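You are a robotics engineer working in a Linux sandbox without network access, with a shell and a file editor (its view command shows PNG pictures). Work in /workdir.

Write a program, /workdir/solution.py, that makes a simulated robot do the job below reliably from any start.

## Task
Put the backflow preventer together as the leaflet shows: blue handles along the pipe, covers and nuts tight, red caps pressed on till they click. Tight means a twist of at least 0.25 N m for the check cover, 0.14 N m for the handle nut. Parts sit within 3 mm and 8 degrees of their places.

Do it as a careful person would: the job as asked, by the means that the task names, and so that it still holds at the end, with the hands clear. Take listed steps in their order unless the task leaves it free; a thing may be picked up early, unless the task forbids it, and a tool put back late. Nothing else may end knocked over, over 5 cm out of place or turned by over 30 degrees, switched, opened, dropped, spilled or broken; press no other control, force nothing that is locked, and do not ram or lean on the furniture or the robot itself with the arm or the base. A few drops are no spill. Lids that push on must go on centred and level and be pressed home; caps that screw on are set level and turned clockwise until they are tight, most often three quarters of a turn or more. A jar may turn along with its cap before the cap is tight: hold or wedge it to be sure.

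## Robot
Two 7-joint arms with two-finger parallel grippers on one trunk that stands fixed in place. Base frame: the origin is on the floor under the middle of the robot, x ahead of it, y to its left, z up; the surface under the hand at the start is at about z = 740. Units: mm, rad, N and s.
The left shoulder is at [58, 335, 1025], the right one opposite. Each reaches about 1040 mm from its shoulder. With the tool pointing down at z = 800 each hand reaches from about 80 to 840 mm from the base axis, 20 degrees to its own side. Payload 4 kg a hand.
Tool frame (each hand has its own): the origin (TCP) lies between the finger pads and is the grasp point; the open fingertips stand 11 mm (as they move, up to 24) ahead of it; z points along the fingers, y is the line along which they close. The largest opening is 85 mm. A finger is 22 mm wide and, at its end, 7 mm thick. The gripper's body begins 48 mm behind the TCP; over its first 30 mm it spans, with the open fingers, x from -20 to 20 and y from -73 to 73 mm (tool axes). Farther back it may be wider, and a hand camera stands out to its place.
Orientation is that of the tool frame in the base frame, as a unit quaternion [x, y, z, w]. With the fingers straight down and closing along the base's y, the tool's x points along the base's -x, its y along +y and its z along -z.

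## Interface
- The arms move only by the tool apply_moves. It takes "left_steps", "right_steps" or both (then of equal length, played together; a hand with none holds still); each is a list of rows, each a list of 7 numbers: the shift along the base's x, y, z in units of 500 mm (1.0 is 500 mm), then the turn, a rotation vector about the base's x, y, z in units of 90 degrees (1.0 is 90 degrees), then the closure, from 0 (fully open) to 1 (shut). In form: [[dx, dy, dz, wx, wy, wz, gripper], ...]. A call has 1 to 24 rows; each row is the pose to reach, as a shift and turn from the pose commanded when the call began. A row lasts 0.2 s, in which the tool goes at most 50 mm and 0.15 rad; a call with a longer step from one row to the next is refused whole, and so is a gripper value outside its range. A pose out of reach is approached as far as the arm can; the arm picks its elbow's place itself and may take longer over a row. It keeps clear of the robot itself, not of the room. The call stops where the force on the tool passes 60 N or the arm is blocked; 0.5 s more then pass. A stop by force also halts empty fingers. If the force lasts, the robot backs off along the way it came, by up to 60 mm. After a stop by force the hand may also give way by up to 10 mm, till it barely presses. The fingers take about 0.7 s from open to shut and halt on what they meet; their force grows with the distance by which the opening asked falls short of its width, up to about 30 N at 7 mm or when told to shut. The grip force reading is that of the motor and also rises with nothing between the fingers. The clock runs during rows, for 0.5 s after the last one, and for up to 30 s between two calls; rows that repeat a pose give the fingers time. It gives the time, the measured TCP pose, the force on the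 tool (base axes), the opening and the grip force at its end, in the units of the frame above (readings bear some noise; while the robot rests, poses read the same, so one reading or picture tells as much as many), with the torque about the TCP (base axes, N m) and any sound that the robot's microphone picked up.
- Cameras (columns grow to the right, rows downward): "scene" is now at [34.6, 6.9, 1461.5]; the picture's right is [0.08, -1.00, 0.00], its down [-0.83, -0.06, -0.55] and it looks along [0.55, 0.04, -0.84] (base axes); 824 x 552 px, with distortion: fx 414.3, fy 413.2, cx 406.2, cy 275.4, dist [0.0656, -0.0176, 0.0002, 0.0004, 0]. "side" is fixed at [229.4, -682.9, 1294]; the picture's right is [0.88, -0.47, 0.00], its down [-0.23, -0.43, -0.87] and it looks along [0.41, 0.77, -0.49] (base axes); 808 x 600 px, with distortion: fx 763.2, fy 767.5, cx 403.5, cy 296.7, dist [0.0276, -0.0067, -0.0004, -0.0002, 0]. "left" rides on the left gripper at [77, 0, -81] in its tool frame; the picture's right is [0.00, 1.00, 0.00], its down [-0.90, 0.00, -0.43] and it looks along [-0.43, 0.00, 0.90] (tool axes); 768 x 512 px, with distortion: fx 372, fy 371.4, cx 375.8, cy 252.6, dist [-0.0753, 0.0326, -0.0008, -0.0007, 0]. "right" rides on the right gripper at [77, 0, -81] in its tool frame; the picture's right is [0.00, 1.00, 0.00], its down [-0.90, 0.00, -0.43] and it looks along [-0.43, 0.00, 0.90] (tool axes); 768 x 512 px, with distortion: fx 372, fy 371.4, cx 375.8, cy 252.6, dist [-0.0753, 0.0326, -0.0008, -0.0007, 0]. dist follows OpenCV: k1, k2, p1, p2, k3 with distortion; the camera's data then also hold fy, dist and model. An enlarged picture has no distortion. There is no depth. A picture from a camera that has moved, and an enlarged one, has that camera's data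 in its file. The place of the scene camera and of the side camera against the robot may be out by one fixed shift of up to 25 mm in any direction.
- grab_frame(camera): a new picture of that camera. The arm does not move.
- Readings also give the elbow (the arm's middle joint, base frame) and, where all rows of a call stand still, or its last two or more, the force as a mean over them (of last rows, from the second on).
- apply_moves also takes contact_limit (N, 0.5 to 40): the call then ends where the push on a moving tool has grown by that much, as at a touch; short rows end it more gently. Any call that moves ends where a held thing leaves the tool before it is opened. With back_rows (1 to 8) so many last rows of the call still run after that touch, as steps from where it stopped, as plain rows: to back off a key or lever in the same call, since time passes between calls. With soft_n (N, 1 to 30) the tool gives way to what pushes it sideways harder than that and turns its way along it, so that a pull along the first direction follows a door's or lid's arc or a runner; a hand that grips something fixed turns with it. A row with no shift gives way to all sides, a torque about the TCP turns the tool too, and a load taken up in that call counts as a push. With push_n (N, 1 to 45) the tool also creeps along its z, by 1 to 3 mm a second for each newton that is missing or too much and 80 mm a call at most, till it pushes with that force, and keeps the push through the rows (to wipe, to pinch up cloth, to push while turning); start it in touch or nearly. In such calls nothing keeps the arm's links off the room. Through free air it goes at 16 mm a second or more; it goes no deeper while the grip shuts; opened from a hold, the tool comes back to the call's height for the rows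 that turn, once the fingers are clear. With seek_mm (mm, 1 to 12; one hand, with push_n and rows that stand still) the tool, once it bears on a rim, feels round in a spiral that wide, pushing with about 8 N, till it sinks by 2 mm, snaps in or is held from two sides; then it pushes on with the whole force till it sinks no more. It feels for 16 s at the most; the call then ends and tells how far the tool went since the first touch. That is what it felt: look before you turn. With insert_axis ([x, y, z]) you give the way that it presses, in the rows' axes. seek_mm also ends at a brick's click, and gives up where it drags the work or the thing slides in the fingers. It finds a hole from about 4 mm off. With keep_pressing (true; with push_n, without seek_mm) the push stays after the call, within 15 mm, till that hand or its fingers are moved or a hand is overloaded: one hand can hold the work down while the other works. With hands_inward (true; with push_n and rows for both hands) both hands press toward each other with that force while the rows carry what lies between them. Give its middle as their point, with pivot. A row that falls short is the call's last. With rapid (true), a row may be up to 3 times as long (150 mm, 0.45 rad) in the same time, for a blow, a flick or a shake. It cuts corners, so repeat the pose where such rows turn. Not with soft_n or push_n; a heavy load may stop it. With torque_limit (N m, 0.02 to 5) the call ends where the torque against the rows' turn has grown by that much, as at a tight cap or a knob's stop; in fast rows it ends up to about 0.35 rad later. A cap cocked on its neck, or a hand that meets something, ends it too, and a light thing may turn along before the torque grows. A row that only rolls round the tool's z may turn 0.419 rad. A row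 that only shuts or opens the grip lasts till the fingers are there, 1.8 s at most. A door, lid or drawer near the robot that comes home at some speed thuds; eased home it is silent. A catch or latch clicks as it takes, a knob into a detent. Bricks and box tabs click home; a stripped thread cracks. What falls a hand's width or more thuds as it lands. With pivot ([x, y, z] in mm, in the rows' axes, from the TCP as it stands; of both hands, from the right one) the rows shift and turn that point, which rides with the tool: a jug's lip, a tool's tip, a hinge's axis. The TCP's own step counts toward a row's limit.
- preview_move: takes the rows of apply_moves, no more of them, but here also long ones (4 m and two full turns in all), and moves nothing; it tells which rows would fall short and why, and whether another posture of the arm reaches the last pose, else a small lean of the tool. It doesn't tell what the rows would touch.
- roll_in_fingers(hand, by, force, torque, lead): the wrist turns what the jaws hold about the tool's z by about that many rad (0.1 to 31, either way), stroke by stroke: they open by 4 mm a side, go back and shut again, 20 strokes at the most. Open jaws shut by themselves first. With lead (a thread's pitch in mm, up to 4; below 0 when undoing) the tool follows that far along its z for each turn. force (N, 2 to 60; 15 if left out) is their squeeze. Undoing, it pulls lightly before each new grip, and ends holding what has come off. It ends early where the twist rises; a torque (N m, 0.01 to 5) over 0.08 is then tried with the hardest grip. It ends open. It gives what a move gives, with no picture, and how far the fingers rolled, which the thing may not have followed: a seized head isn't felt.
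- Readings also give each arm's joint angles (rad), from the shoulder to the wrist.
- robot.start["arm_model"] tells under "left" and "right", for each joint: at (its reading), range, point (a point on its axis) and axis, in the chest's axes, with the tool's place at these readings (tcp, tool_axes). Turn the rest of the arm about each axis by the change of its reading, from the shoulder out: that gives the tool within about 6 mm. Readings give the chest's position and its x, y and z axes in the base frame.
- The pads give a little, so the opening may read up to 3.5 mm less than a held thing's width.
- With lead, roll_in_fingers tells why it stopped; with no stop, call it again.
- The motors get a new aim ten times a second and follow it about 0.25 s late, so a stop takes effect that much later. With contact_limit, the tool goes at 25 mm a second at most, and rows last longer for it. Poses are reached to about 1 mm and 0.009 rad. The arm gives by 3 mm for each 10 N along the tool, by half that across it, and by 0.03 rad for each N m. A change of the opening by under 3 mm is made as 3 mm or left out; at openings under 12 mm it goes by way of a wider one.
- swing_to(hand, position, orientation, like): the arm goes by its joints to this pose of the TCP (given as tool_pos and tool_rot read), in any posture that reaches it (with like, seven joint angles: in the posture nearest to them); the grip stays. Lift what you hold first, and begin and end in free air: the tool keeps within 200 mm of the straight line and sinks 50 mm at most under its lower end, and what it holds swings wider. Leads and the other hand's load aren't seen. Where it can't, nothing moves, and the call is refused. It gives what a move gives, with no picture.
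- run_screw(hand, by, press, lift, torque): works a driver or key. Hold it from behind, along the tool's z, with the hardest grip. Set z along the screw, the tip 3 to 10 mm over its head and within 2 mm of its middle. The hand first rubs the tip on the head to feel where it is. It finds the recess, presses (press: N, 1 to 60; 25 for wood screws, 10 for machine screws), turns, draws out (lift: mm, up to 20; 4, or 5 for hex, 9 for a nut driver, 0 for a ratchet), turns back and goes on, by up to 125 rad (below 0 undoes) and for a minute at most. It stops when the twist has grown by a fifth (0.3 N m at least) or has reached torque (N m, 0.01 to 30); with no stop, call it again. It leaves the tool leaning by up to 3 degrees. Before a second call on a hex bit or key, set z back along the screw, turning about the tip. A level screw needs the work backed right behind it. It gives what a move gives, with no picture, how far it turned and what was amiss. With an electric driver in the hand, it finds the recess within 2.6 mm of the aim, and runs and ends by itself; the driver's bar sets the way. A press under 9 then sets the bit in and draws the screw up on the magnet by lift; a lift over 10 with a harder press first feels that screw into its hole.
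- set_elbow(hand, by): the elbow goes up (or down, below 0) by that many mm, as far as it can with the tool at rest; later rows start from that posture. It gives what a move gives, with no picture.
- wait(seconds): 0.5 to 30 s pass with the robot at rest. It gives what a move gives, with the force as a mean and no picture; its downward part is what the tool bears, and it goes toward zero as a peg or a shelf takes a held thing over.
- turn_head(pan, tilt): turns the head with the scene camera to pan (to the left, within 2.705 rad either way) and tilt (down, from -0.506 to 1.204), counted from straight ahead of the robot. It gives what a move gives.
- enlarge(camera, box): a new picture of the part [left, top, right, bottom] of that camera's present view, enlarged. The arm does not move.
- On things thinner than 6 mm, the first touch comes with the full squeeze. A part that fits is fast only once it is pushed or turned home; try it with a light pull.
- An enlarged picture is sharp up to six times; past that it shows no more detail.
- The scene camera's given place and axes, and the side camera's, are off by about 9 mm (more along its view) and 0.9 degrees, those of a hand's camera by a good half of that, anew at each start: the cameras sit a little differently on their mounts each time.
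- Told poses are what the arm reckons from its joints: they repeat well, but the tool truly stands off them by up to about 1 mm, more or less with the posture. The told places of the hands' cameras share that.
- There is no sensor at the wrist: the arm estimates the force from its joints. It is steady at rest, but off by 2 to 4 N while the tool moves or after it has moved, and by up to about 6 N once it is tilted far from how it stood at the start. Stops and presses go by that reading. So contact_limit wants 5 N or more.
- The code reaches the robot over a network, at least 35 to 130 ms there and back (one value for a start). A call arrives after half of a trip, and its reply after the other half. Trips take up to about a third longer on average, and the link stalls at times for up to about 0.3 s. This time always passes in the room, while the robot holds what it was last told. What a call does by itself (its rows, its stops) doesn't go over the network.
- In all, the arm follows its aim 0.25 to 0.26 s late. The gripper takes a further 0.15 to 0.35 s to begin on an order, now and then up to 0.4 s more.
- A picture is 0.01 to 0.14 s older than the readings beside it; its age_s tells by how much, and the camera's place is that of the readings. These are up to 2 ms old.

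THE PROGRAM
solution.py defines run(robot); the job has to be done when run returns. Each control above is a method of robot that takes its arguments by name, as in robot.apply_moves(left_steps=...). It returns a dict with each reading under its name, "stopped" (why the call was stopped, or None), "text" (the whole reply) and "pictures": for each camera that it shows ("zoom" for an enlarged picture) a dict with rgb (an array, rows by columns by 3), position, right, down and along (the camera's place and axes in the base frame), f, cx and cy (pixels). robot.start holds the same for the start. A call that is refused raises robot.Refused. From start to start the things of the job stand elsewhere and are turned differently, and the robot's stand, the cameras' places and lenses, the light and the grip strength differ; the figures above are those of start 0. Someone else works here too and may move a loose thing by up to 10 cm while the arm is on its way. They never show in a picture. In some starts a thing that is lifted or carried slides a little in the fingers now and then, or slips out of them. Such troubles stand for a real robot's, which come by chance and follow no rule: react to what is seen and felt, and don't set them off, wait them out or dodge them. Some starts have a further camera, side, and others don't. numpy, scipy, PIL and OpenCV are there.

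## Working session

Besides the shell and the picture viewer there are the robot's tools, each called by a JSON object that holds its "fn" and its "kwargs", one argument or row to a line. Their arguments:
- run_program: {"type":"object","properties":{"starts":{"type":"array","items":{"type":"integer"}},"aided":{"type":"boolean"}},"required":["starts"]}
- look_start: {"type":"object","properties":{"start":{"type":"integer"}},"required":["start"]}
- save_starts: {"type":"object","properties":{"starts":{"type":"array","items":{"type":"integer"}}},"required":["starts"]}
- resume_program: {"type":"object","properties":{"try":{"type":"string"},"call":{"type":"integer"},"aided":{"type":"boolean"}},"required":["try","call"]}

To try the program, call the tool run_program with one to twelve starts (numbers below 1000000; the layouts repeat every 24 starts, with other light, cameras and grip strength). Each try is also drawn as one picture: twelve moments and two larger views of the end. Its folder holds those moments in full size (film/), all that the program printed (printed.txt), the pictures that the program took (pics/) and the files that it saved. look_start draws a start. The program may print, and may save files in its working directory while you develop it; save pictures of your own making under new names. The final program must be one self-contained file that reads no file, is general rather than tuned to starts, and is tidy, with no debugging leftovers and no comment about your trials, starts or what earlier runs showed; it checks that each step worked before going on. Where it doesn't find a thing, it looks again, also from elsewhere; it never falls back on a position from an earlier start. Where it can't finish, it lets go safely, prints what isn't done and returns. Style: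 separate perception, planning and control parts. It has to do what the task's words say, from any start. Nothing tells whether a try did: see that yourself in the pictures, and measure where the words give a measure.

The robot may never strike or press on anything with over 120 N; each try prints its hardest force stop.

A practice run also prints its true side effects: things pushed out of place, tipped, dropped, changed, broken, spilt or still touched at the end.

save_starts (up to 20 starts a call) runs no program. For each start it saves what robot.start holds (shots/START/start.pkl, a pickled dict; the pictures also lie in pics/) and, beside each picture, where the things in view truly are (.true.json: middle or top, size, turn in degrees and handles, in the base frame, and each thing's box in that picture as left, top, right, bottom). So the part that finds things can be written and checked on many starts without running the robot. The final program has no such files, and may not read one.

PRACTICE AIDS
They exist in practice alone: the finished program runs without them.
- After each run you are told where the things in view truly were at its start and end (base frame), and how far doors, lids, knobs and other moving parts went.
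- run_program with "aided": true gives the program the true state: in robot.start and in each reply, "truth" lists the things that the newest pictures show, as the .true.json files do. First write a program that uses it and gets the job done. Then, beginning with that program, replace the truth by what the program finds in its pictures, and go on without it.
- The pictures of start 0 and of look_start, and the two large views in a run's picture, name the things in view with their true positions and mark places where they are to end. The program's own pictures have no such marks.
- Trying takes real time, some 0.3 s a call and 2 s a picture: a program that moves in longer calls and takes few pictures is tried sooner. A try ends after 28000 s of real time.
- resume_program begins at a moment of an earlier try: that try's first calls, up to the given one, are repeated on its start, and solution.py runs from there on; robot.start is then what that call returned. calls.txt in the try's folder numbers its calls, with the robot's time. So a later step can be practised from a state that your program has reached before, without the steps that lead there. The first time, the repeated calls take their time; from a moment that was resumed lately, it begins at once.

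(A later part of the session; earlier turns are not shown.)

```bash
cd /workdir; cat src/42_plan.py
```

```text
# ======================================================================================
# Planning: routes, viewpoints, grips, and where to set a part down
# ======================================================================================

def box_points(low, high, step):
    """Points on the faces of a box."""
    points = np.array(list(itertools.product(*(np.linspace(a, b, int(np.ceil((b - a) / step)) + 1)
                                               for a, b in zip(low, high)))))
    return points[((points == low) | (points == high)).any(1)]


@lru_cache(None)
def finger_points(opening):
    gap, tip = opening / 2, fingertip(opening)
    finger = np.vstack([box_points((-11, gap, tip - 14), (11, gap + 7.5, tip), 4),
                        box_points((-11, gap, tip - 44), (11, gap + 15, tip - 14), 8),
                        box_points((-18, gap, -48), (18, min(gap + 38, 73), tip - 44), 12)])
    return np.vstack([finger, finger * (1, -1, 1)])


HAND_POINTS = np.vstack([box_points(low, high, 16) for low, high in (
    ((-20, -73, -78), (20, 73, -48)), ((-40, -45, -160), (45, 45, -78)), ((45, -22, -120), (105, 22, -68)),
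    ((-45, -47, -190), (78, 47, -158)), ((-45, -45, -340), (45, 45, -190)))])


class Terrain:
    """A map of heights, which tells how far points stay above it."""

    def __init__(self, heights, solids=()):
        self.heights = heights.copy()
        for shape, where in solids:
            stamp(self.heights, shape, where)
        self.widened = lru_cache(None)(lambda by: cv2.dilate(self.heights, disc(by)))

    def gap(self, where, points, aside=0):
        points = apply(where, points)
        return float((points[:, 2] - self.widened(aside)[cells(points)]).min())


class Scene:
    """What is known of the table: the ground, the body, the parts on it, and the loose ones."""

    def __init__(self):
        self.ground, self.body = None, None
        self.fitted = {}            # (kind, place): the part's pose in the body's frame
        self.loose, self.dismissed, self.pegs = [], [], []

    def assembly(self, without=None):
        return [(BODY, self.body)] + [(key[0].shape, self.body @ where)
                                      for key, where in self.fitted.items() if key != without]

    def terrain(self, without=None):
        if self.ground is None:
            return Terrain(np.full(MAP_SHAPE, TALL - 30, np.float32))
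        pegs = [peg for peg in self.pegs
                if not (without and on_peg(without) and length(peg[1][:3, 3] - without.middle) < 8)]
        loose = [part.solid for part in self.loose if part is not without]
        return Terrain(self.ground.heights, self.assembly() + pegs + loose)

    def free_places(self, kind):
        return [place for place in kind.places if (kind, place) not in self.fitted]

    def parts(self, kind):
        return [part for part in self.loose if part.kind is kind]


def route(reach, terrain, points, start, goal, twist):
    """Poses from start to goal, like a string pulled taut over what these points of the tool would touch."""
    way = [start, *map(reach.pulled_in, between(start, goal, 17, 0.06, reach.laps(start, goal, twist))[:-1]), goal]
    for _ in range(2):
        heights = np.array([min(p[2, 3] + max(25 - terrain.gap(p, points, 12), 0), TALL + 70) for p in way])
        for _ in range(len(way) ** 2):
            heights[1:-1] = np.maximum(heights[1:-1], (heights[:-2] + heights[2:]) / 2)
        way = [reach.pulled_in(shifted(p, (z - p[2, 3]) * UP)) if z > p[2, 3] + 1 else p for p, z in zip(way, heights)]
    way = way[:-1:2] + way[-1:]
    return way[way[0] is start:] + ([] if way[-1] is goal else [way[-1], goal])


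def viewpoint(target, azimuth, elevation, distance):
    """The tool's pose from which the camera sees the target a little above the middle of its picture."""
    rot = turn(azimuth * UP) @ turn((np.pi / 2 - CAMERA_PITCH - elevation) * Y) @ DOWN
    return pose(target - rot @ apply(CAMERA_MOUNT, distance * unit(np.array([0, -0.1, 1]))), rot)


def viewpoints(reach, terrain, target, count, twist, used=()):
    """So many poses to look at the target from, unlike each other and unlike the views used so far."""
    options = []
    for azimuth, elevation, distance in itertools.product(range(0, 360, 20), (40, 52, 64.5, 77), (190, 250, 320)):
        tool = viewpoint(target, np.radians(azimuth), np.radians(elevation), distance)
        strain = reach.strain(tool)
        if strain < np.inf and terrain.gap(tool, np.vstack([HAND_POINTS, finger_points(60)]), 12) > 20:
            sight = apply(tool, CAMERA_MOUNT[:3, 3]) - target
            hidden = terrain.gap(pose(target), np.outer(np.linspace(0.2, 1, 25), sight)) < 0
            options.append((strain / 6 + distance / 80 + ((elevation - 60) / 25) ** 2 + 3 * hidden
                            + 0.15 * abs(reach.twist(tool) - twist), unit(sight), tool))
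    sights, chosen = [unit(view.eye - target) for view in used], []
    for _ in range(count if options else 0):
        _, sight, tool = min(options, key=lambda option: option[0] + sum(
            4 * np.exp(-(angle_between(option[1], other) / 0.5) ** 2) for other in sights))
        sights.append(sight)
        chosen.append(tool)
    chosen.sort(key=reach.twist)
    return chosen[::-1] if chosen and 2 * twist > reach.twist(chosen[0]) + reach.twist(chosen[-1]) else chosen


def survey_poses(side, round_number):
    """Poses high over one side of the table. Each round looks from other places."""
    shift = np.array([(0, 0), (-25, 70), (20, -60)][round_number % 3])
    rows = (230, 500) if side == "left" else (-30, -310)
    stops = [(420, 5), (560, 20), (720, 28)]
    return [pose((*(shift + (x, y)).clip((410, -400), (720, 520)), 1010), tool_rot(np.pi, -np.radians(lean) * Y))
            for y, order in zip(rows, (1, -1)) for x, lean in stops[::order]]


def parking_pose(side):
    return pose((400, 470 if side == "left" else -450, 1000), tool_rot(np.pi))


# ---- Bringing the body within reach

def reach_margin(reaches, body):
    """How well the body's places can be reached from above: each by some hand, and each pair by one hand each."""
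    spare = {place: [reach.spare(pose(apply(body, (*place, 150)), DOWN)) for reach in reaches]
             for place in COCKS + CHAMBERS + STEMS}
    shared = min(max(min(spare[a][0], spare[b][1]), min(spare[a][1], spare[b][0])) for a, b in (CHAMBERS, STEMS))
    return 3 * min(min(map(max, spare.values())), 25) + min(shared, 25)


def plan_slide(reaches, scene):
    """The shift of the body over bare table that best brings it within reach."""
    footprint = np.zeros(MAP_SHAPE, np.float32)
    stamp(footprint, block((-174, -74, 0), (174, 74, 1)), scene.body)
    room = depth_in(closed(scene.ground.bare | (footprint > 0), 2) > 0)
    rim = apply(scene.body, box_points((-160, -60, 0), (160, 60, 1), 8))
    best = (reach_margin(reaches, scene.body) + 35, np.zeros(3))
    for shift in itertools.product(range(-280, 41, 10), range(-200, 201, 10), [0.0]):
        shift = np.array(shift)
        gaps = room[cells(rim + np.linspace(0, 1, 20)[:, None, None] * shift)].min(1)
        if gaps.min() >= min(gaps[0], 10) - 1:
            score = reach_margin(reaches, shifted(scene.body, shift)) + min(gaps[-1], 30) / 2 - 0.15 * length(shift)
            best = max(best, (score, shift), key=lambda pair: pair[0])
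    return best[1]


def slide_grip(reach, body, shift):
    """The cost and the tool's pose for dragging the body with a finger in each chamber."""
    middle, options = apply(body, (0, 0, 83)), []
    for lean, side in itertools.product((0, 0.1, 0.2), (1, -1)):
        tool = pose(middle, tool_rot(heading(body[:3, 0]) + side * np.pi / 2,
                                     lean * level(reach.azimuth(middle) - np.pi / 2)))
        options.append((reach.strain(tool, tool @ pose(-42 * UP), shifted(tool, shift)) + 80 * lean, tool))
    return min(options, key=lambda option: option[0])


# ---- Taking a part to its place

def assign(reaches, scene, kind, baffled):
    """Which loose part of this kind to take next, with which arm, and to which place. One that blocks a place is first.

    baffled lists the arms that have found no way to take a part, each with where that part was."""
    def effort(part, place, reach):
        at_part = reach.spare(pose(part.middle + 70 * UP, DOWN))
        at_place = reach.spare(pose(apply(scene.body, (*place, kind.entry + 56)), DOWN))
        return (max(20 - at_part, 0) * (0.3 if at_part > -130 else 3) + 0.3 * max(25 - at_place, 0)
                + 60 * (at_place < 0) + 0.01 * length(part.middle - reach.shoulder)
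                + sum(150 for arm, point in baffled if arm is reach and length(point - part.middle) < 15)
                - 1000 * blocks(part, scene.body, place))

    def best_arm(part, place):
        return min((effort(part, place, reach), arm) for arm, reach in enumerate(reaches))

    parts = scene.parts(kind)
    pairs = min((list(zip(parts, places)) for places in itertools.permutations(scene.free_places(kind))),
                key=lambda pairs: sum(best_arm(*pair)[0] for pair in pairs))
    part, place = min(pairs, key=lambda pair: best_arm(*pair))
    return part, best_arm(part, place)[1], place


@dataclass(eq=False)
class Grip:
    """A way to take a part. Grips of one family differ only by a turn about the part's axis."""
    part: Part
    hold: Hold
    tool: np.ndarray                # in the part's frame
    opening: float
    family: tuple
    cost: float

    @property
    def pose(self):
        return self.part.pose @ self.tool

    @property
    def approach(self):
        """The pose from which the fingers come straight down on the part."""
        nearest = apply(inverse(self.tool), self.part.kind.shape.vertices)[:, 2].min()
        ahead = 18 if self.hold is WALL_PINCH else fingertip(self.opening) - nearest + 8
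        return self.pose @ pose(-ahead * UP)


def aspects(part):
    """The part's equivalent poses that are worth planning with; a round one gets a level y axis."""
    both = [part, part.flipped()] if part.kind.two_way else [part]
    for aspect in both:
        if len(both) == 1 or aspect.tilt < np.radians(110):
            spin = 0 if part.kind.spin or aspect.tilt < 0.01 else heading(aspect.pose[2, :3])
            yield Part(part.kind, aspect.pose @ pose(rot=turn(spin * UP)), part.match)


def on_peg(part):
    return part.kind in (GASKET, NUT) and BOARD + 4 < part.foot < BOARD + 20 and np.sin(part.tilt) < 0.1


def pad_grips(part):
    """Grips with the part between the pads."""
    for hold in part.kind.holds:
        tip = fingertip(hold.width)
        pad = np.array(list(itertools.product((-11, 11), [0], (tip, tip - 38))))
        for line, pitch in itertools.product(hold.lines, range(-180, 180, 10)):
            rot = tool_rot(np.radians(line - 90)) @ turn(np.radians(pitch) * Y)
            if (part.pose[:3, :3] @ rot)[2, 2] < -np.cos(np.radians(47)):
                for (rank, height), depth in itertools.product(enumerate(hold.heights), (7, 5, 3.5, 2)):
                    tool = pose(height * UP + (depth - tip) * rot[:, 2], rot)
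                    if apply(tool, pad)[:, 2].min() > hold.floor:
                        yield Grip(part, hold, tool, hold.width + 10, (id(hold), pitch, height, depth),
                                   3 * rank + 0.8 * (7 - depth) + 0.02 * abs(pitch))


def wall_grips(part):
    """Grips that pinch a ring's wall from within and without. Over a peg, the hand has to lean outward."""
    for roll, way in itertools.product(np.radians([36] if on_peg(part) else [0, 18]), np.radians(range(0, 360, 15))):
        out = level(way)
        rot = tool_rot(way + np.pi / 2, roll * np.cross(UP, out))
        tip = 13.7 * out + 0.9 * UP + WALL_PINCH.width / 2 * (out * np.cos(roll) - UP * np.sin(roll))
        for side in (0, np.pi):
            yield Grip(part, WALL_PINCH, pose(tip - fingertip(WALL_PINCH.width) * rot[:, 2], rot @ turn(side * UP)),
                       15, (roll, side), -20.0)


def failures(part, tried):
    """How many of the grips that have failed were on this part."""
    return sum(length(old[:3, 3] - part.middle) < 45 for old in tried)


def grips_on(part, tried):
    """All grips on the part. After two failures to pinch a ring's wall, one try goes to its outside."""
    for aspect in aspects(part):
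        if part.kind is GASKET and aspect.tilt < 0.8 and failures(part, tried) % 3 < 2:
            yield from wall_grips(aspect)
        yield from pad_grips(aspect)


def rated(reach, terrain, grips, tried=()):
    """Those of the grips that the arm can take, the best first. Those like one that has failed count for less."""
    possible = []
    for grip in grips:
        tool, fingers = grip.pose, finger_points(grip.opening)
        gap = min(terrain.gap(tool, fingers), terrain.gap(tool, finger_points(grip.hold.width)))
        if gap > -5 and terrain.gap(tool, HAND_POINTS, 6) > 4:
            grip.cost += (reach.strain(tool, grip.approach, shifted(tool, 25 * UP))
                          + 20 * angle_between(tool[:3, 2], -UP) ** 2
                          + 15 * max((-2 if grip.hold is WALL_PINCH else 1.15) - gap, 0)
                          + sum(3 * (terrain.gap(tool, fingers, aside) < min(gap, 0) - 2) for aside in (4, 10))
                          + sum(20 * (abs(old[:3, 1] @ tool[:3, 1]) > 0.9 and old[:3, 2] @ tool[:3, 2] > 0.95)
                                for old in tried if length(old[:3, 3] - tool[:3, 3]) < 40))
            possible.append(grip)
    return sorted((grip for grip in possible if grip.cost < np.inf), key=lambda grip: grip.cost)


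@dataclass
class Setting:
    """Where a held part is to be brought, and how far above that it has to be let go."""
    cost: float = np.inf
    target: np.ndarray = None
    drop: float = 0.0
    place: tuple = None             # the place on the body, or None for a spot on the table


def best_setting(reach, terrain, hold, held, targets, slack, rises):
    """The best of these poses to bring a part to, that is held at this pose in the tool's frame."""
    best, grip = Setting(), inverse(held)
    fingers = np.vstack([finger_points(hold.width), finger_points(hold.width + 8)])
    if hold is WALL_PINCH and angle_between(held[:3, 2], -UP) > 0.4:
        fingers = fingers[np.hypot(*apply(grip, fingers)[:, :2].T) > 21]
    for target in targets:
        tool = target @ grip
        drop = max(0.8 - terrain.gap(tool, fingers), 4 - terrain.gap(tool, HAND_POINTS, 6), 0)
        if drop <= slack + 0.3:
            cost = (reach.strain(tool, *(shifted(tool, by * UP) for by in rises)) + 1.2 * drop
                    + 20 * angle_between(tool[:3, 2], -UP) ** 2)
            if cost < best.cost:
                best = Setting(cost, target, drop)
    return best


def fitting(reach, terrain, body, kind, place, hold, held):
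    """How to fit a held part to its place."""
    if angle_between(held[:3, 2], -UP) > hold.pitch:
        return Setting()
    spins = (0, 180) if kind is HANDLE else range(0, 360, 15)
    targets = [body @ pose((*place, kind.rest), turn(np.radians(spin) * UP)) for spin in spins]
    setting = best_setting(reach, terrain, hold, held, targets, kind.slack, [kind.entry + 6 - kind.rest])
    setting.place = place
    return setting


def free_spots(reaches, arm, scene, terrain, near):
    """The best spots of bare table for this arm to set a part down on, other than where it is, each with its cost."""
    room, spots = depth_in((closed(scene.ground.bare, 2) > 0) & (terrain.heights <= TABLE)), []
    for row, column in np.argwhere(room[::20, ::20] > 35) * 20:
        point = cell_points(row, column, TABLE)
        spare = [reach.spare(pose(point + 90 * UP, DOWN)) for reach in reaches]
        if length(point - near) > 30 and reaches[arm].spare(pose(point + 50 * UP, DOWN)) > 0:
            spots.append((0.2 * max(30 - min(spare), 0) + max(30 - max(spare), 0)
                          + 0.2 * max(80 - room[row, column], 0) + 0.01 * length(point - near), point))
    return sorted(spots, key=lambda spot: spot[0])[:12]


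def laying_down(reach, terrain, spots, kind, hold, held, tilt, slack=4):
    """How to set a held part on the table with this tilt, so that it can be taken anew."""
    best, line = Setting(), unit(held[1, :3] * (1, 1, 0))
    for rot in [turn(side * tilt * line) for side in ((1, -1) if tilt else (1,))]:
        if (rot @ held[:3, :3].T)[2, 2] > -np.cos(np.radians(76)):
            continue
        lift = -(kind.shape.vertices @ rot[2]).min()
        for cost, point in spots:
            if cost < best.cost:
                targets = [pose(point + lift * UP, turn(np.radians(yaw) * UP) @ rot) for yaw in range(0, 360, 30)]
                setting = best_setting(reach, terrain, hold, held, targets, slack, [25])
                setting.cost += cost
                best = min(best, setting, key=lambda option: option.cost)
    return best


def plan_transfer(reaches, arm, scene, part, place, tried):
    """The best grip on a part and what to do with it: fit it if may be, else stand it or lay it on the table."""
    reach, terrain = reaches[arm], scene.terrain(without=part)
    grips = rated(reach, terrain, grips_on(part, tried), tried)
    spots = lru_cache(None)(lambda: free_spots(reaches, arm, scene, terrain, part.middle))
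    ways = [(0, lambda grip: fitting(reach, terrain, scene.body, part.kind, place, grip.hold, inverse(grip.tool)))]
    for extra, tilt in ((50, 0), (80, part.kind.safe_tilt), (150, np.pi / 2)):
        ways.append((extra, lambda grip, tilt=tilt: laying_down(reach, terrain, spots(), part.kind, grip.hold,
                                                                inverse(grip.tool), tilt)))
    best = (np.inf, None, None)
    for extra, way in ways:
        settings = {}
        for grip in itertools.takewhile(lambda grip: grip.cost + extra < best[0], grips):
            if grip.family not in settings:
                settings[grip.family] = way(grip)
            if grip.cost + extra + settings[grip.family].cost < best[0]:
                best = (grip.cost + extra + settings[grip.family].cost, grip, way)
    return best[1], best[2] and best[2](best[1])
```

```bash
cd /workdir; cat src/60_hand.py src/62_look.py
```

```text
# ======================================================================================
# Control: one hand
# ======================================================================================

class Setback(Exception):
    """A step did not go as planned; it may be tried again."""


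class Missing(Setback):
    """A thing is not where it was thought to be."""


class Unreachable(Setback):
    """The arm has run into its limits, or has been blocked."""


def setback_for(stop):
    """The setback that goes with the robot's reason for stopping."""
    if "out of reach" in stop or "arm was blocked" in stop:
        return Unreachable(stop)
    return Missing(stop) if "held thing left" in stop else Setback(stop)


class Link:
    """The robot's controls, with its latest readings and the sounds that it has heard."""

    def __init__(self, robot):
        self.robot, self.readings, self.sounds = robot, robot.start, []

    def call(self, control, **arguments):
        try:
            reply = getattr(self.robot, control)(**arguments)
        except self.robot.Refused as refusal:
            raise Setback(f"{control} was refused: {refusal}") from refusal
        if "left_tool_pos" in reply:
            self.readings = reply
        self.sounds += [line for line in reply["text"].splitlines() if line.startswith("heard")]
        trace(self, control, arguments, reply)  #DEV
        return reply


class Hand:
    """Moves one arm and its gripper, and keeps track of the pose last commanded and of what it holds."""

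    def __init__(self, link, side):
        self.link, self.side = link, side
        start = link.robot.start
        self.reach = Reach(start["arm_model"][side], np.array(start["chest position"]))
        self.posture = self.reading("joint angles")
        self.aim, self.asked = self.pose, min(self.opening, 85.0)
        self.mount, self.lens = CAMERA_MOUNT, start["pictures"][side]
        self.tint = table_tint(self.lens["rgb"])
        self.load, self.hold = None, None       # the part held, with its pose in the tool's frame, and how
        self.taken = None                       # that part as it was taken, or as it last slid to

    def reading(self, name):
        return np.array(self.link.readings[f"{self.side}_{name}"], float)

    @property
    def pose(self):
        return pose(self.reading("tool_pos"), Rotation.from_quat(self.reading("tool_rot")).as_matrix())

    @property
    def opening(self):
        return float(self.reading("opening"))

    @property
    def twist(self):
        return self.reach.roll_sign * self.reading("joint angles")[6]

    @property
    def tangled(self):
        """Whether the forearm has rolled over or the wrist bends far backward, which leaves little room to move."""
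        roll, bend = self.reading("joint angles")[4:6]
        return abs(roll) > 1.8 or bend < -0.9

    @property
    def pinching(self):
        """Whether something keeps the fingers from closing as far as they were asked to."""
        return self.opening > self.asked + 1.0

    @property
    def points(self):
        """Points on the hand and its load, in the tool's frame."""
        load = [apply(self.load.pose, self.load.kind.shape.vertices)] if self.load else []
        return np.vstack([HAND_POINTS, finger_points(round(self.opening)), finger_points(round(self.asked)), *load])

    def play(self, poses, **options):
        """Runs through the poses, with a pause after a long turn or a deep lean. Tells why it stopped, if it did."""
        def far(p):
            return (length(rotvec_of(p[:3, :3] @ self.aim[:3, :3].T)) > 2.67
                    or (p[2, 2] > -0.79 and angle_between(p[:3, 2], self.aim[:3, 2]) > 0.35))

        while poses:
            rows = [np.r_[(p[:3, 3] - self.aim[:3, 3]) / 500,
                          rotvec_of(p[:3, :3] @ self.aim[:3, :3].T) / (np.pi / 2), 1 - self.asked / 85]
                    for p in poses[:24]]
            count = next((k + 1 for k, p in enumerate(poses[:24]) if far(p)), len(rows))
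            reply = self.link.call("apply_moves", **options,
                                   **{f"{self.side}_steps": [row.tolist() for row in rows[:count]]})
            why = reply["stopped"] or ("a pose was out of reach" if "out of reach" in reply["text"] else None)
            if why and "held thing left" in why and self.pinching:
                self.aim = self.pose
                count = 1 + int(np.argmin([apart(p, self.aim) for p in poses[:count]]))
                poses = self.line(*poses[count:count + 1]) + poses[count + 1:]
            elif why or "push_n" in options:
                self.aim = self.pose
                return why
            else:
                self.aim, poses = poses[count - 1], poses[count:]
                if length(rows[count - 1][3:6]) > 0.1:
                    self.raise_elbow()
        return None

    def raise_elbow(self):
        """As the tool turns, the arm may swing its elbow out and down toward the table. This brings it back up."""
        sag = self.reach.elbow(self.pose)[2] - self.reading("elbow")[2]
        if sag > 100:
            self.link.call("set_elbow", hand=self.side, by=float(sag - 30))

    def line(self, *goals, step=42.0):
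        """The rows' poses for going through the goals in straight lines."""
        return [p for start, goal in zip((self.aim, *goals), goals) for p in between(start, goal, step, 0.13)]

    def move(self, *goals, step=42.0):
        """Moves through the goals and comes to rest at the last."""
        why = self.play(self.line(*goals, step=step) + [goals[-1]] * 2)
        if not why and length(self.pose[:3, 3] - self.aim[:3, 3]) > 1.2:
            self.aim = self.pose
            why = self.play(self.line(goals[-1], step=10) + [goals[-1]] * 2)
        if why:
            raise setback_for(why)
        self.aim = nudged(self.aim, 0.3 * np.r_[self.pose[:3, 3] - self.aim[:3, 3],
                                                rotvec_of(self.pose[:3, :3] @ self.aim[:3, :3].T)])

    def adjust(self, goal):
        """A short move that brings the measured pose, not the commanded one, to the goal."""
        self.move(goal @ inverse(self.pose) @ self.aim, step=8)

    def feel(self, by, limit=6.0, step=2.0):
        """Moves by this shift till something is touched. Gives the distance left."""
        count, goal = int(np.clip(np.ceil(length(by) / step), 1, 22)), self.pose[:3, 3] + by
        why = self.play([shifted(self.aim, by * min(k / count, 1)) for k in range(1, count + 2)], contact_limit=limit)
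        if why and "out of reach" in why:
            raise Unreachable(why)
        return max(float((goal - self.pose[:3, 3]) @ unit(by)), 0.0) if why else 0.0

    def push(self, force, **options):
        """Presses straight down for a moment."""
        self.play([self.aim] * 6, push_n=force, insert_axis=[0, 0, -1], **options)

    def grip(self, opening):
        self.asked = float(np.clip(opening, 0, 85))
        self.play([self.aim] * 2)

    def use(self, control, **arguments):
        """Calls one of the robot's own routines for this hand, and gives its report."""
        reply = self.link.call(control, hand=self.side, **arguments)
        self.aim = self.pose
        return reply["text"]

    def picture(self, box=None):
        """A view through the hand's camera: the whole of it, or this box of pixels enlarged."""
        if box is None:
            picture = self.link.call("grab_frame", camera=self.side)["pictures"][self.side]
        else:
            picture = self.link.call("enlarge", camera=self.side, box=[int(v) for v in box])["pictures"]["zoom"]
        keep(self, picture, box)  #DEV
        return View(picture, self.pose, self.mount, self.tint, self.opening)

    def close_up(self, point, span):
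        """An enlarged view, span mm high, round this point."""
        local = apply(inverse(self.pose @ self.mount), point)
        size = np.array(np.shape(self.lens["rgb"])[1::-1])
        half = size / size[1] * np.clip(round(span * self.lens["f"] / local[2] / 4) * 2, size[1] // 12, size[1] // 2)
        middle = np.clip(np.round(local[:2] / local[2] * self.lens["f"] + (self.lens["cx"], self.lens["cy"])),
                         half, size - half)
        return self.picture([*(middle - half), *(middle + half)])


# ======================================================================================
# Control: getting about and looking
# ======================================================================================

class Lookout:
    """Moves the hands over the table, one at a time, and keeps the scene up to date from their cameras."""

    def __init__(self, robot):
        self.link, self.scene, self.surveys = Link(robot), Scene(), 0
        self.hands = [Hand(self.link, side) for side in ("left", "right")]
        self.reaches = [hand.reach for hand in self.hands]

    @property
    def calibrated(self):
        return all(hand.mount is not CAMERA_MOUNT for hand in self.hands)

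    def go(self, hand, goal):
        """Moves the hand over all that is in its way; if the arm gets tangled, once more from its first posture."""
        def follow_route():
            hand.move(*route(hand.reach, self.scene.terrain(), hand.points, hand.aim, goal, hand.twist))

        with contextlib.suppress(Unreachable):
            follow_route()
            if not hand.tangled:
                return
        with contextlib.suppress(Setback):
            self.unwind(hand)
        try:
            follow_route()
        except Unreachable:
            hand.reach.missed.append(goal)
            raise

    def park(self, hand):
        rest = parking_pose(hand.side)
        if length(hand.aim[:3, 3] - rest[:3, 3]) > 20:
            self.go(hand, rest)

    def unwind(self, hand):
        """Brings an arm that has run into its limits back to its parking pose and its first posture."""
        rest = parking_pose(hand.side)
        hand.play(hand.line(shifted(hand.aim, max(TALL - hand.aim[2, 3], 0) * UP)))
        hand.use("swing_to", position=rest[:3, 3].tolist(), like=[*hand.posture[:6], 0.0],
                 orientation=Rotation.from_matrix(rest[:3, :3]).as_quat().tolist())

    def travel(self, hand, goal):
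        self.park(self.hands[hand is self.hands[0]])
        self.go(hand, goal)

    def survey(self):
        """Looks over the whole table, finds the body and maps the ground. Gives the views."""
        TAG[0] = "survey"  #DEV
        scene, views = self.scene, []
        for hand in self.hands:
            if not hand.load:
                hand.asked = 0.0
            for stop in survey_poses(hand.side, self.surveys):
                self.travel(hand, stop)
                views.append(hand.picture())
        self.surveys += 1
        shape = sum((kind.shape.at(where[:3, 3], where[:3, :3]) for (kind, _), where in scene.fitted.items()), BODY)
        fit = find_body(Survey(views), shape, None if self.calibrated else MOUNT_DOUBT)
        say("survey body", fit.pose[:3, 3], np.degrees(heading(fit.pose[:3, 0])), fit.match)  #DEV
        if fit.match < 0.4:
            raise Missing("the body was not found")
        scene.body = fit.pose
        scene.ground = map_ground(Survey(views, scene.assembly()), scene.body)
        return views

    def take_stock(self, lost=None):
        """Finds the parts that are still to be fitted. Those of the lost kind are sought on the plate too."""
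        scene, views = self.scene, self.survey()
        wanted = {kind: len(scene.free_places(kind)) for kind in LEAFLET}
        scene.loose = find_parts(Survey(views, scene.assembly()), scene.ground, wanted, scene.dismissed,
                                 strays(lost, views, scene.assembly()) if lost else [])
        say("stock", *["%s%s t%.0f r%.2f;" % (p.kind.name, p.middle.round(), np.degrees(p.tilt), p.rating) for p in scene.loose])  #DEV
        note(ground=(scene.ground.heights.astype(np.int16), scene.ground.bare), body=scene.body, loose=[(p.kind.name, p.pose) for p in scene.loose])  #DEV

    def look_round(self, hand, target, count, span, used=(), wide=False):
        """Close-ups of a point from so many sides, each after a wide view if that is asked for."""
        views = []
        for stop in viewpoints(hand.reach, self.scene.terrain(), target, count, hand.twist, used):
            self.travel(hand, stop)
            if wide:
                views.append(hand.picture())
            views.append(hand.close_up(target, span))
        if not views:
            raise Setback("there is no place to look from")
        return views

    def calibrate(self, hand, count):
        """Learns how the hand's camera sits on its mount, by looking at the body from all round."""
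        TAG[0] = "calibrate"  #DEV
        scene = self.scene
        views = self.look_round(hand, apply(scene.body, (0, 0, 60)), count, 130, wide=True)
        fit, mount = fit_mount(views, scene.body, scene.assembly()[1:])
        say("calibrate", hand.side, fit.pose[:3, 3], np.degrees(rotvec_of(fit.pose[:3, :3])), "match %.2f" % fit.match, (inverse(CAMERA_MOUNT) @ mount)[:3, 3], np.degrees(rotvec_of((inverse(CAMERA_MOUNT) @ mount)[:3, :3])))  #DEV
        if fit.match < 0.35:
            raise Missing("the body is not where it was")
        scene.body, hand.mount = fit.pose, mount

    def inspect(self, hand, kind, near, hiders):
        """The part that close-ups show near a point, and those close-ups."""
        views = []
        for count in (2, 1):
            views += self.look_round(hand, near, count, 2 * kind.radius + 50, views)
            part = find_near(kind, views, near, hiders)
            say("inspect", kind.name, part.middle, "moved", part.middle - near, "foot %.1f tilt %.1f match %.2f out %.2f" % (part.foot, np.degrees(part.tilt), part.match, standing_out(part, views)))  #DEV
            note(what="inspect", kind=kind.name, pose=part.pose, views=len(views))  #DEV
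            if part.match > 0.5 and part.tilt < 0.02:
                break
        return part, views

    def check_load(self, hand):
        """Measures how the part sits in the hand, and gives the picture."""
        if not hand.pinching:
            raise Missing(f"the {hand.load.kind.name} is not in the hand")
        view = hand.close_up(apply(hand.pose, hand.load.middle), 90)
        if hand.hold.squeeze < 10:
            steady, slid = (fit_load(hand.taken, hand.hold, view, play) for play in (1, 4))
            say("load", hand.load.kind.name, *["shift %s turn %s match %.2f" % (f.pose[:3, 3] - hand.taken.pose[:3, 3], np.degrees(rotvec_of(f.pose[:3, :3] @ hand.taken.pose[:3, :3].T)).round(1), f.match) for f in (steady, slid)[:1 + (slid.match > steady.match + 0.03)]])  #DEV
            if slid.match > steady.match + 0.06 or length(steady.middle - hand.taken.middle) > 2.5:
                hand.taken = slid if slid.match > 0.3 else hand.taken
                steady = fit_load(hand.taken, hand.hold, view)
            note(what="load", kind=hand.load.kind.name, pose=hand.pose @ steady.pose)  #DEV
            if hand.hold is WALL_PINCH and steady.match < 0.33:
                raise Setback("the gasket has swung round in the fingers")
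            if steady.match > 0.25:
                hand.load = steady
        return view

    def check_body(self, hand, views=()):
        """Measures where the body stands, from a new wide view and any others from the same place.
        Where the camera has only a glimpse of it, a poor fit tells nothing."""
        scene, wide = self.scene, hand.picture()
        hiders = scene.assembly()[1:] + ([(hand.load.kind.shape, hand.pose @ hand.load.pose)] if hand.load else [])
        fit = refit_body(scene.body, [wide, *views], hiders)
        glimpse = wide.shows(apply(scene.body, BODY.vertices)).mean() < 0.15
        say("body", fit.pose[:3, 3] - scene.body[:3, 3], np.degrees(rotvec_of(fit.pose[:3, :3] @ scene.body[:3, :3].T)), "z %.2f seen %.2f match %.2f" % (fit.pose[2, 3], wide.shows(apply(scene.body, BODY.vertices)).mean(), fit.match))  #DEV
        note(what="body", kind="body", pose=fit.pose)  #DEV
        if glimpse and (fit.match < 0.5 or apart(fit.pose, scene.body) > 3):
            return
        if fit.match < 0.38:
            raise Missing("the body is not where it was")
        scene.body = pose(fit.pose[:3, 3], turn(heading(fit.pose[:3, 0]) * UP))

    def check_place(self, hand, kind, place):
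        """The part as it is seen at its place: from where the hand is, and if in doubt from elsewhere too."""
        scene = self.scene
        hiders, where = scene.assembly(without=(kind, place)), scene.body @ pose((*place, kind.home))
        middle = apply(where, kind.middle)
        if length(hand.pose[:3, 3] - middle) < 110:
            part = fit_at_place(kind, where, [hand.close_up(middle, 2 * kind.radius + 40)], hiders)
            report(part, scene.body, place)  #DEV
            if sits_home(part, scene.body, place) and part.match > 0.45 and kind is not GASKET:
                return part
        found, views = self.inspect(hand, kind, middle + 3 * UP, hiders)
        part = fit_at_place(kind, where, views, hiders)
        report(part, scene.body, place), report(found, scene.body, place)  #DEV
        at_place, elsewhere = (one.match * (0.1 + colour_share(one, views, hiders)) for one in (part, found))
        return found if elsewhere > 1.1 * at_place else part
```

```bash
cd /workdir; cat src/64_handle.py src/66_job.py
```

```text
# ======================================================================================
# Control: handling the body and the parts
# ======================================================================================

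class Fitter(Lookout):
    """Takes parts and fits them, by sight and by feel."""

    def __init__(self, robot):
        super().__init__(robot)
        self.tried = []             # the tool's poses in grips that have failed

    def slide_body(self, hand, shift):
        """Drags the body over the table, with a finger in each of its chambers."""
        TAG[0] = "slide"  #DEV
        tool = slide_grip(hand.reach, self.scene.body, shift)[1]
        hand.asked = 72.0
        self.travel(hand, tool @ pose(-42 * UP))
        self.check_body(hand)
        tool = slide_grip(hand.reach, self.scene.body, shift)[1]
        if hand.feel(tool[:3, 3] - hand.pose[:3, 3], 8, 4) > 8:
            raise Setback("the fingers did not enter the chambers")
        hand.grip(0)
        held, way = inverse(hand.pose) @ self.scene.body, unit(shift)
        if hand.opening > 45:
            hand.play(hand.line(shifted(hand.aim, 5 * UP), shifted(hand.aim, 5 * UP + shift + 14 * way), step=2.5))
            hand.play([shifted(hand.aim, -16 * way - 5 * UP)] * 3)
            body = hand.pose @ held
            self.scene.body = pose((*body[:2, 3], TABLE), turn(heading(body[:3, 0]) * UP))
        hand.grip(72)
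        hand.move(hand.aim @ pose(-45 * UP))

    def pick(self, hand, part, grip, views):
        """Takes the part, after a last look at it from just above."""
        hand.asked = grip.opening
        self.tried.append(grip.pose)
        self.travel(hand, grip.approach)
        view = hand.close_up(part.middle, 2 * part.kind.radius + 40)
        here = refit(grip.part, [view], shift=0.7)
        grip.part = refit(grip.part, [*views, view])
        say("last look match %.2f all %.2f" % (here.match, grip.part.match), grip.part.middle - part.middle)  #DEV
        note(what="last", kind=part.kind.name, pose=grip.part.pose)  #DEV
        if here.match < min(0.5 * part.match, 0.3) or apart(grip.pose, self.tried[-1]) > 30:
            raise Setback(f"the {part.kind.name} has moved")
        if grip.hold is WALL_PINCH:
            hand.adjust(shifted(grip.approach, 3 * UP))
            hand.feel(grip.pose[:3, 3] + 3 * UP - hand.pose[:3, 3], step=4)
            hand.feel(-6 * UP, 5, 0.7)
        else:
            hand.adjust(grip.approach)
            if hand.feel(grip.pose[:3, 3] - hand.pose[:3, 3], step=3) > 2.5:
                raise Setback(f"the fingers met something beside the {part.kind.name}")
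        hand.grip(grip.hold.width - grip.hold.squeeze)
        if not hand.pinching or hand.opening > grip.hold.width + 3:
            raise Setback(f"the fingers did not close on the {part.kind.name} as planned")
        off = (inverse(hand.pose) @ grip.pose)[:3, 3] * (1, grip.hold is WALL_PINCH, 1)
        if hand.feel(25 * UP, 15, 3) > 5 and hand.pinching:
            raise Setback(f"the {part.kind.name} is stuck")
        hand.load = hand.taken = Part(part.kind, pose(off) @ inverse(grip.tool))
        hand.hold = grip.hold
        self.scene.loose.remove(part)
        if on_peg(part):
            self.scene.pegs.append((rod(part.kind.radius - 3, -12, 1), pose(part.middle)))
        self.check_load(hand)
        self.tried.pop()

    def lower(self, hand, by):
        """Lowers the load by so much, or till it touches. Gives the distance left."""
        left = hand.feel(-by * UP)
        if not hand.pinching:
            raise Missing(f"the {hand.load.kind.name} has slipped from the hand")
        return left

    def release(self, hand):
        """Opens the fingers and draws back. Gives the part as it was let go."""
        part = Part(hand.load.kind, hand.pose @ hand.load.pose)
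        hand.grip(hand.hold.width + 8)
        hand.load = None
        hand.move(hand.aim @ pose(-30 * UP), step=8)
        return part

    def lay_down(self, hand, setting=None):
        """Sets the load on the table; with no plan, on the best spot that there is for it."""
        scene, load = self.scene, hand.load
        TAG[0] = "lay " + load.kind.name  #DEV
        if setting is None:
            terrain = scene.terrain()
            spots = free_spots(self.reaches, self.hands.index(hand), scene, terrain, hand.pose[:3, 3])
            settings = (laying_down(hand.reach, terrain, spots, load.kind, hand.hold, load.pose, tilt, slack)
                        for slack in (4, 15) for tilt in (0, load.kind.safe_tilt, np.pi / 2))
            setting = next((setting for setting in settings if setting.target is not None), None)
        if setting is None:
            raise Setback(f"there is no spot for the {load.kind.name}")
        self.travel(hand, shifted(setting.target, (setting.drop + 15) * UP) @ inverse(load.pose))
        hand.feel(-15.5 * UP)
        scene.loose.append(self.release(hand))

    def line_up(self, hand, target, height, allowance):
        """Brings the load right over its place at this height; target is its pose there in the body's frame.
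        The allowance shifts it along the line of sight, along which the camera measures least well."""
        for _ in range(3):
            self.check_body(hand, [self.check_load(hand)])
            tool = hand.pose
            sight = level(heading(tool[:3, :3] @ (hand.load.middle - hand.mount[:3, 3])))
            part = shifted(self.scene.body @ target, (height - target[2, 3]) * UP + allowance * sight)
            askew = angle_between(hand.load.pose[:3, 2], -UP)
            if askew > hand.hold.pitch + 0.03:
                raise Setback(f"the {hand.load.kind.name} has turned in the fingers")
            goal = part @ inverse(hand.load.pose)
            if hand.load.kind.tight:
                goal = pose(part[:3, 3] - hand.aim[:3, :3] @ hand.load.pose[:3, 3], hand.aim[:3, :3])
            say("correct", goal[:3, 3] - tool[:3, 3], np.degrees(rotvec_of(goal[:3, :3] @ tool[:3, :3].T)))  #DEV
            hand.adjust(goal)
            if length((goal - tool)[:3, 3]) < 2:
                return

    def insert(self, hand, setting):
        """Carries the load to its place and lowers it as far as it goes by a light push."""
        scene, kind = self.scene, hand.load.kind
        target, hover = inverse(scene.body) @ setting.target, kind.entry + 6

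        def over(height):
            return shifted(scene.body @ target, (height - kind.rest) * UP) @ inverse(hand.load.pose)

        def short():
            return (hand.pose @ hand.load.pose)[2, 3] - scene.body[2, 3] - kind.rest - setting.drop

        if hand.load.tilt < 1.85:
            self.travel(hand, hand.reach.pulled_in(righted(over(135), 1.1)))
            self.check_body(hand)
        self.travel(hand, hand.reach.pulled_in(over(max(hover, 118))))
        self.check_body(hand)
        upright = hand.load.tilt > 2.7 and kind not in (SPRING, GASKET)
        for attempt, allowance in enumerate((0, 0, 0, 0) if upright else (0, 1.3, -1.3, 2.6, -2.6)):
            hand.move(over(hover), step=15)
            self.line_up(hand, target, hover, allowance)
            self.lower(hand, short() + (1.5 if setting.drop == 0 else 0))
            say("lowered short %.2f" % short(), (inverse(scene.body) @ hand.pose @ hand.load.pose)[:2, 3] - setting.place)  #DEV
            if short() > kind.snag and upright:
                if attempt < 2:
                    self.wiggle(hand)
                else:
                    hand.push(9, seek_mm=2.5)
                say("eased short %.2f" % short())  #DEV
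            if short() < kind.snag:
                return
        raise Setback(f"the {kind.name} does not go in")

    def wiggle(self, hand):
        """Turns the load to and fro under a light push, so that it slips past an edge or finds its square."""
        pivot = hand.pose[:3, :3] @ hand.load.pose[:3, 3]
        turns = [0.04, 0.08, 0.12, 0.08, 0.04, 0, -0.04, -0.08, -0.12, -0.08, -0.04, 0, 0, 0]
        hand.play([pose(hand.aim[:3, 3], turn(by * UP) @ hand.aim[:3, :3]) for by in turns],
                  push_n=6, insert_axis=[0, 0, -1], pivot=pivot.tolist())

    def stand_over(self, hand, place, height, opening, lines):
        """Brings the empty hand upright over a place, its fingertips at this height, closing along one of the lines."""
        scene, reach = self.scene, hand.reach
        tools = [scene.body @ pose((*place, height + fingertip(opening)), tool_rot(line - np.pi / 2)) for line in lines]
        tool = min(tools, key=lambda tool: min(reach.strain(tool), 1e3) + 3 * abs(reach.twist(tool) - hand.twist))
        local = inverse(scene.body) @ tool
        hand.asked = opening
        self.travel(hand, tool)
        self.check_body(hand)
        hand.adjust(scene.body @ local)

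    def click_cap(self, hand, place):
        """Presses a cap with the closed fingertips, ever harder till it clicks. Tells whether it is on."""
        self.stand_over(hand, place, CAP.rest + 28, 0, np.radians(np.arange(0, 360, 15)))
        touched = hand.feel(-19 * UP, 5) > 0
        for force in (20, 32, 45) if touched else ():
            hand.push(force)
            say("cap top %.2f" % (hand.pose[2, 3] - fingertip(0) - self.scene.body[2, 3]), self.link.sounds)  #DEV
            if any("snap" in sound or "click" in sound for sound in self.link.sounds):
                break
        self.withdraw(hand)
        return touched

    def withdraw(self, hand):
        """Lifts the empty hand, and opens it for a look at the work."""
        hand.move(shifted(hand.aim, 35 * UP), step=10)
        hand.grip(60)

    def straddle(self, hand, part, place, height):
        """Puts the open fingers on either side of a threaded part whose underside is at this height."""
        hold, body = part.kind.holds[0], self.scene.body
        tips = hold.floor + 1 + max(height - (4 if part.kind is NUT else 0), part.kind.home)
        upright = tool_rot(yaw_and_lean(hand.aim[:3, :3])[0])
        hand.adjust(pose(apply(body, (*place, tips + fingertip(hold.width))), upright))

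    def regrip(self, hand, part, place):
        """Brings the open fingers round a threaded part, in line with its flats."""
        kind, local = part.kind, inverse(self.scene.body) @ part.pose
        self.stand_over(hand, place, local[2, 3] + 2 * kind.middle[2] + 8, kind.holds[0].width + 12,
                        heading(local[:3, 0]) + np.radians(FLATS))
        self.straddle(hand, part, place, local[2, 3])

    def screw_down(self, hand, part, place):
        """Turns the part between the fingers clockwise, following it down. Tells whether it got tight."""
        kind, text = part.kind, ""
        height, hand.load = (inverse(self.scene.body) @ part.pose)[2, 3], None
        while height > kind.home - 6 and "torque asked" not in text and "on nothing" not in text:
            if text:
                self.straddle(hand, part, place, height)
            torque = kind.tight * (1.8 if height > kind.home - 2.5 else 1.4)
            text = hand.use("roll_in_fingers", by=7.5, force=25, torque=torque, lead=kind.lead)
            hand.asked = max(hand.opening, kind.holds[0].width + 8)
            rolled = sum(map(float, re.findall(r"fingers rolled: ([\d.]+)", text)))
            height -= max(rolled, 2) * kind.lead / (2 * np.pi)
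            say("rolled %.1f height %.1f tips %.2f" % (rolled, height, hand.pose[2, 3] - fingertip(kind.holds[0].width) - self.scene.body[2, 3]))  #DEV
        self.withdraw(hand)
        return "torque asked" in text

    def unscrew(self, hand, part, place):
        """Backs off a part that has jammed on its thread."""
        kind = part.kind
        depth = max(kind.rest - (inverse(self.scene.body) @ part.pose)[2, 3], 0)
        self.regrip(hand, part, place)
        hand.use("roll_in_fingers", by=-min(3 + 2 * np.pi * depth / kind.lead, 30), force=40, lead=-kind.lead)
        hand.grip(kind.holds[0].width + 10)
        self.withdraw(hand)

    def shed_ring(self, hand, ring, place):
        """A ring may cling to the finger within it. Then it is pressed on the seat while that finger passes outside.
        ring is the part as it was pinched, in the tool's frame."""
        guess = Part(GASKET, shifted(ring.pose, np.sign(ring.middle[1]) * (hand.opening - 7) / 2 * Y))
        for _ in range(3):
            view = hand.close_up(apply(hand.pose, ring.middle), 90)
            found = fit_load(guess, WALL_PINCH, view)
            seen = Part(GASKET, hand.pose @ found.pose)
            say("cling match %.2f colour %.2f" % (found.match, colour_share(seen, [view], ())))  #DEV
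            if found.match * colour_share(seen, [view], ()) < 0.2:
                return
            out = level(heading(apply(hand.pose, fingertip(0) * UP) - seen.middle))
            hand.adjust(shifted(hand.pose, apply(self.scene.body, (*place, 114)) + 10 * out - seen.middle))
            hand.feel(-29 * UP, 8)
            hand.move(hand.aim @ pose(-40 * UP), step=8)

    def work_gasket(self, hand, place, part):
        """Centres a ring that hangs on its seat between the fingers, and presses it down round the seat.
        A side that hangs beside the chamber is first pushed in and drawn up over the rim."""
        def tips_to(height, opening):
            return (self.scene.body[2, 3] + height + fingertip(opening) - hand.pose[2, 3]) * UP

        ring = Part(GASKET, inverse(self.scene.body) @ part.pose)
        line = heading(ring.middle - (*place, 0) + 20 * ring.pose[:3, 2] * np.sign(ring.pose[2, 2]))
        stages = [(74, 54), (81, 48), (84.5, 45)]
        for way, first in ((line, 0 if ring.foot < 81.5 else 2), (line + np.pi / 2, 2)):
            self.stand_over(hand, place, 102, 72, [way, way + np.pi])
            for height, opening in stages[first:]:
                hand.feel(tips_to(height, opening), 8, 3)
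                hand.grip(opening)
                hand.close_up(apply(self.scene.body, (*place, 88)), 85)  #DEV
            hand.grip(52)
            hand.move(shifted(hand.aim, tips_to(101, 38.5)), step=8)
            hand.grip(38.5)
            hand.feel(tips_to(86.5, 38.5), 9)
            say("pressed gasket left %.2f" % tips_to(86.5, 38.5)[2])  #DEV
            hand.close_up(apply(self.scene.body, (*place, 88)), 85)  #DEV
            self.withdraw(hand)


# ======================================================================================
# Control: the job
# ======================================================================================

class Job(Fitter):
    """Goes through the leaflet's steps in order, and checks each part before it takes the next."""

    def __init__(self, robot):
        super().__init__(robot)
        self.stale = True           # whether the scene has to be surveyed anew
        self.doubt = None           # the hand, kind and place of a part that may or may not have got there
        self.baffled = []           # the arms that found no way to take a part, each with where that part was

    def get_ready(self, kind):
        """Finds the body, draws it within reach, calibrates the cameras on it, and finds the parts."""
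        scene = self.scene
        if self.calibrated:
            self.take_stock(lost=kind)
        else:
            self.survey()
        chambers_open = len(scene.free_places(POPPET)) == len(CHAMBERS)
        shift = plan_slide(self.reaches, scene) if chambers_open else np.zeros(3)
        say("slide", shift)  #DEV
        if shift.any():
            hand = min(self.hands, key=lambda hand: slide_grip(hand.reach, scene.body, shift)[0])
            self.calibrate(hand, 3)
            self.slide_body(hand, shift)
        if shift.any() or not scene.loose:
            for hand in sorted(self.hands, key=lambda hand: hand.aim[2, 3]):
                self.calibrate(hand, 5)
            self.take_stock()
        self.stale = False

    def secure(self, hand, kind, place, fast=False):
        """Looks at a place, and presses or turns the part there till it is home. Tells whether one is seen."""
        scene, fast = self.scene, fast or not (kind is CAP or kind.tight)
        scene.loose = [part for part in scene.loose if not (part.kind is kind and blocks(part, scene.body, place))]
        scene.fitted[kind, place] = pose((*place, kind.home))
        try:
            for attempt in range(6):
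                part = self.check_place(hand, kind, place)
                home = fast and sits_home(part, scene.body, place)
                if home or attempt == 5 or not convincing(part) or not is_started(part, scene.body, place):
                    break
                if kind is GASKET:
                    self.work_gasket(hand, place, part)
                elif kind is CAP:
                    fast = self.click_cap(hand, place)
                elif fast:
                    self.unscrew(hand, part, place)
                    fast = False
                else:
                    self.regrip(hand, part, place)
                    fast = self.screw_down(hand, part, place)
        finally:
            del scene.fitted[kind, place]
        if home:
            scene.fitted[kind, place] = inverse(scene.body) @ part.pose if kind.tight else pose((*place, kind.home))
        elif convincing(part):
            print(f"A {kind.name} does not sit right and has to be taken again.")
            scene.loose.insert(0, part)
        self.doubt = None
        return convincing(part)

    def advance(self, kind):
        """Takes one part of this kind to its place, or to a spot from which that can be done."""
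        scene = self.scene
        if not scene.parts(kind):
            raise Missing(f"no {kind.name} was found")
        seen, arm, place = assign(self.reaches, scene, kind, self.baffled)
        hand = self.hands[arm]
        self.doubt = (hand, kind, place) if blocks(seen, scene.body, place) else None
        TAG[0] = kind.name; say("=====", kind.name, hand.side, place, seen.middle.round(), self.link.readings["time"], "real %.0f" % (time.time() - T0))  #DEV
        hand.asked = 40.0
        part, views = self.inspect(hand, kind, seen.middle, scene.assembly())
        scene.loose.remove(seen)
        if not convincing(part) or failures(part, self.tried) > 3 + 3 * dismissals(part, scene.dismissed):
            scene.dismissed.append(seen)
            raise Missing(f"the {kind.name} is not where it was seen")
        scene.loose.append(part)
        grip, setting = plan_transfer(self.reaches, arm, scene, part, place, self.tried)
        if grip is None:
            self.baffled.append((hand.reach, part.middle))
            raise Setback(f"there is no way to take the {kind.name}")
        say("plan", grip.family[1:], "w", grip.hold.width, "cost %.1f lean %.0f" % (grip.cost, np.degrees(angle_between(grip.pose[:3, 2], -UP))), "->", setting.place or setting.target[:3, 3], "cost %.1f drop %.1f lean %.0f" % (setting.cost, setting.drop, np.degrees(angle_between((setting.target @ grip.tool)[:3, 2], -UP))))  #DEV
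        self.pick(hand, part, grip, views)
        if not setting.place:
            return self.lay_down(hand, setting)
        self.doubt = hand, kind, place
        self.link.sounds.clear()
        self.insert(hand, setting)
        if kind.tight:
            hand.push(6)
            tight = self.screw_down(hand, Part(kind, scene.body @ pose((*place, kind.rest))), place)
        else:
            load = hand.load
            self.release(hand)
            if kind is GASKET:
                self.shed_ring(hand, load, place)
            hand.grip(60)
        if not self.secure(hand, kind, place, kind.tight and tight):
            self.doubt = hand, kind, place
            raise Missing(f"the {kind.name} is not seen at its place")

    def recover(self):
        """Leaves both hands empty and clear of everything."""
        for hand in self.hands:
            try:
                if hand.load and hand.pinching:
                    self.lay_down(hand)
                elif hand.aim[2, 3] < TALL - 60:
                    self.stale |= bool(hand.load)
                    hand.load = None
                    hand.grip(hand.opening + 8)
                    hand.move(hand.reach.pulled_in(hand.aim @ pose(-30 * UP)), step=8)
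            except Setback as setback:
                print(f"While clearing the {hand.side} hand: {setback}")
                self.stale = True
                with contextlib.suppress(Setback):
                    self.unwind(hand)
            if not hand.pinching:
                hand.load = None

    def do_step(self, kind):
        """Fits all parts of one kind. Tells whether that was done."""
        for _ in range(len(kind.places) + 14):
            if not self.scene.free_places(kind):
                break
            try:
                if any(hand.load for hand in self.hands):
                    raise Setback("a hand still holds a part")
                if self.stale:
                    self.get_ready(kind)
                if self.doubt:
                    self.secure(*self.doubt)
                else:
                    self.advance(kind)
            except (Setback, ValueError, cv2.error) as setback:
                print(f"Setback at the {kind.name}s: {setback}")
                if not isinstance(setback, Setback): import traceback; say(traceback.format_exc())  #DEV
                say("SETBACK", kind.name, type(setback).__name__, setback)  #DEV
                self.stale |= isinstance(setback, Missing) or not isinstance(setback, Setback)
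                self.recover()
        return not self.scene.free_places(kind)

    def run(self):
        for kind in LEAFLET:
            if kind.name in SKIP: continue  #DEV
            if not self.do_step(kind):
                if GO_ON: self.doubt = None; continue  #DEV
                break
        with contextlib.suppress(Setback):
            self.recover()
            for hand in self.hands:
                self.park(hand)
        counts = {kind.name: len(self.scene.free_places(kind)) for kind in LEAFLET}
        left = [f"{count} {name}(s)" for name, count in counts.items() if count]
        print("Not fitted: " + ", ".join(left) if left else "The backflow preventer is put together.")


def run(robot):
    Job(robot).run()
```

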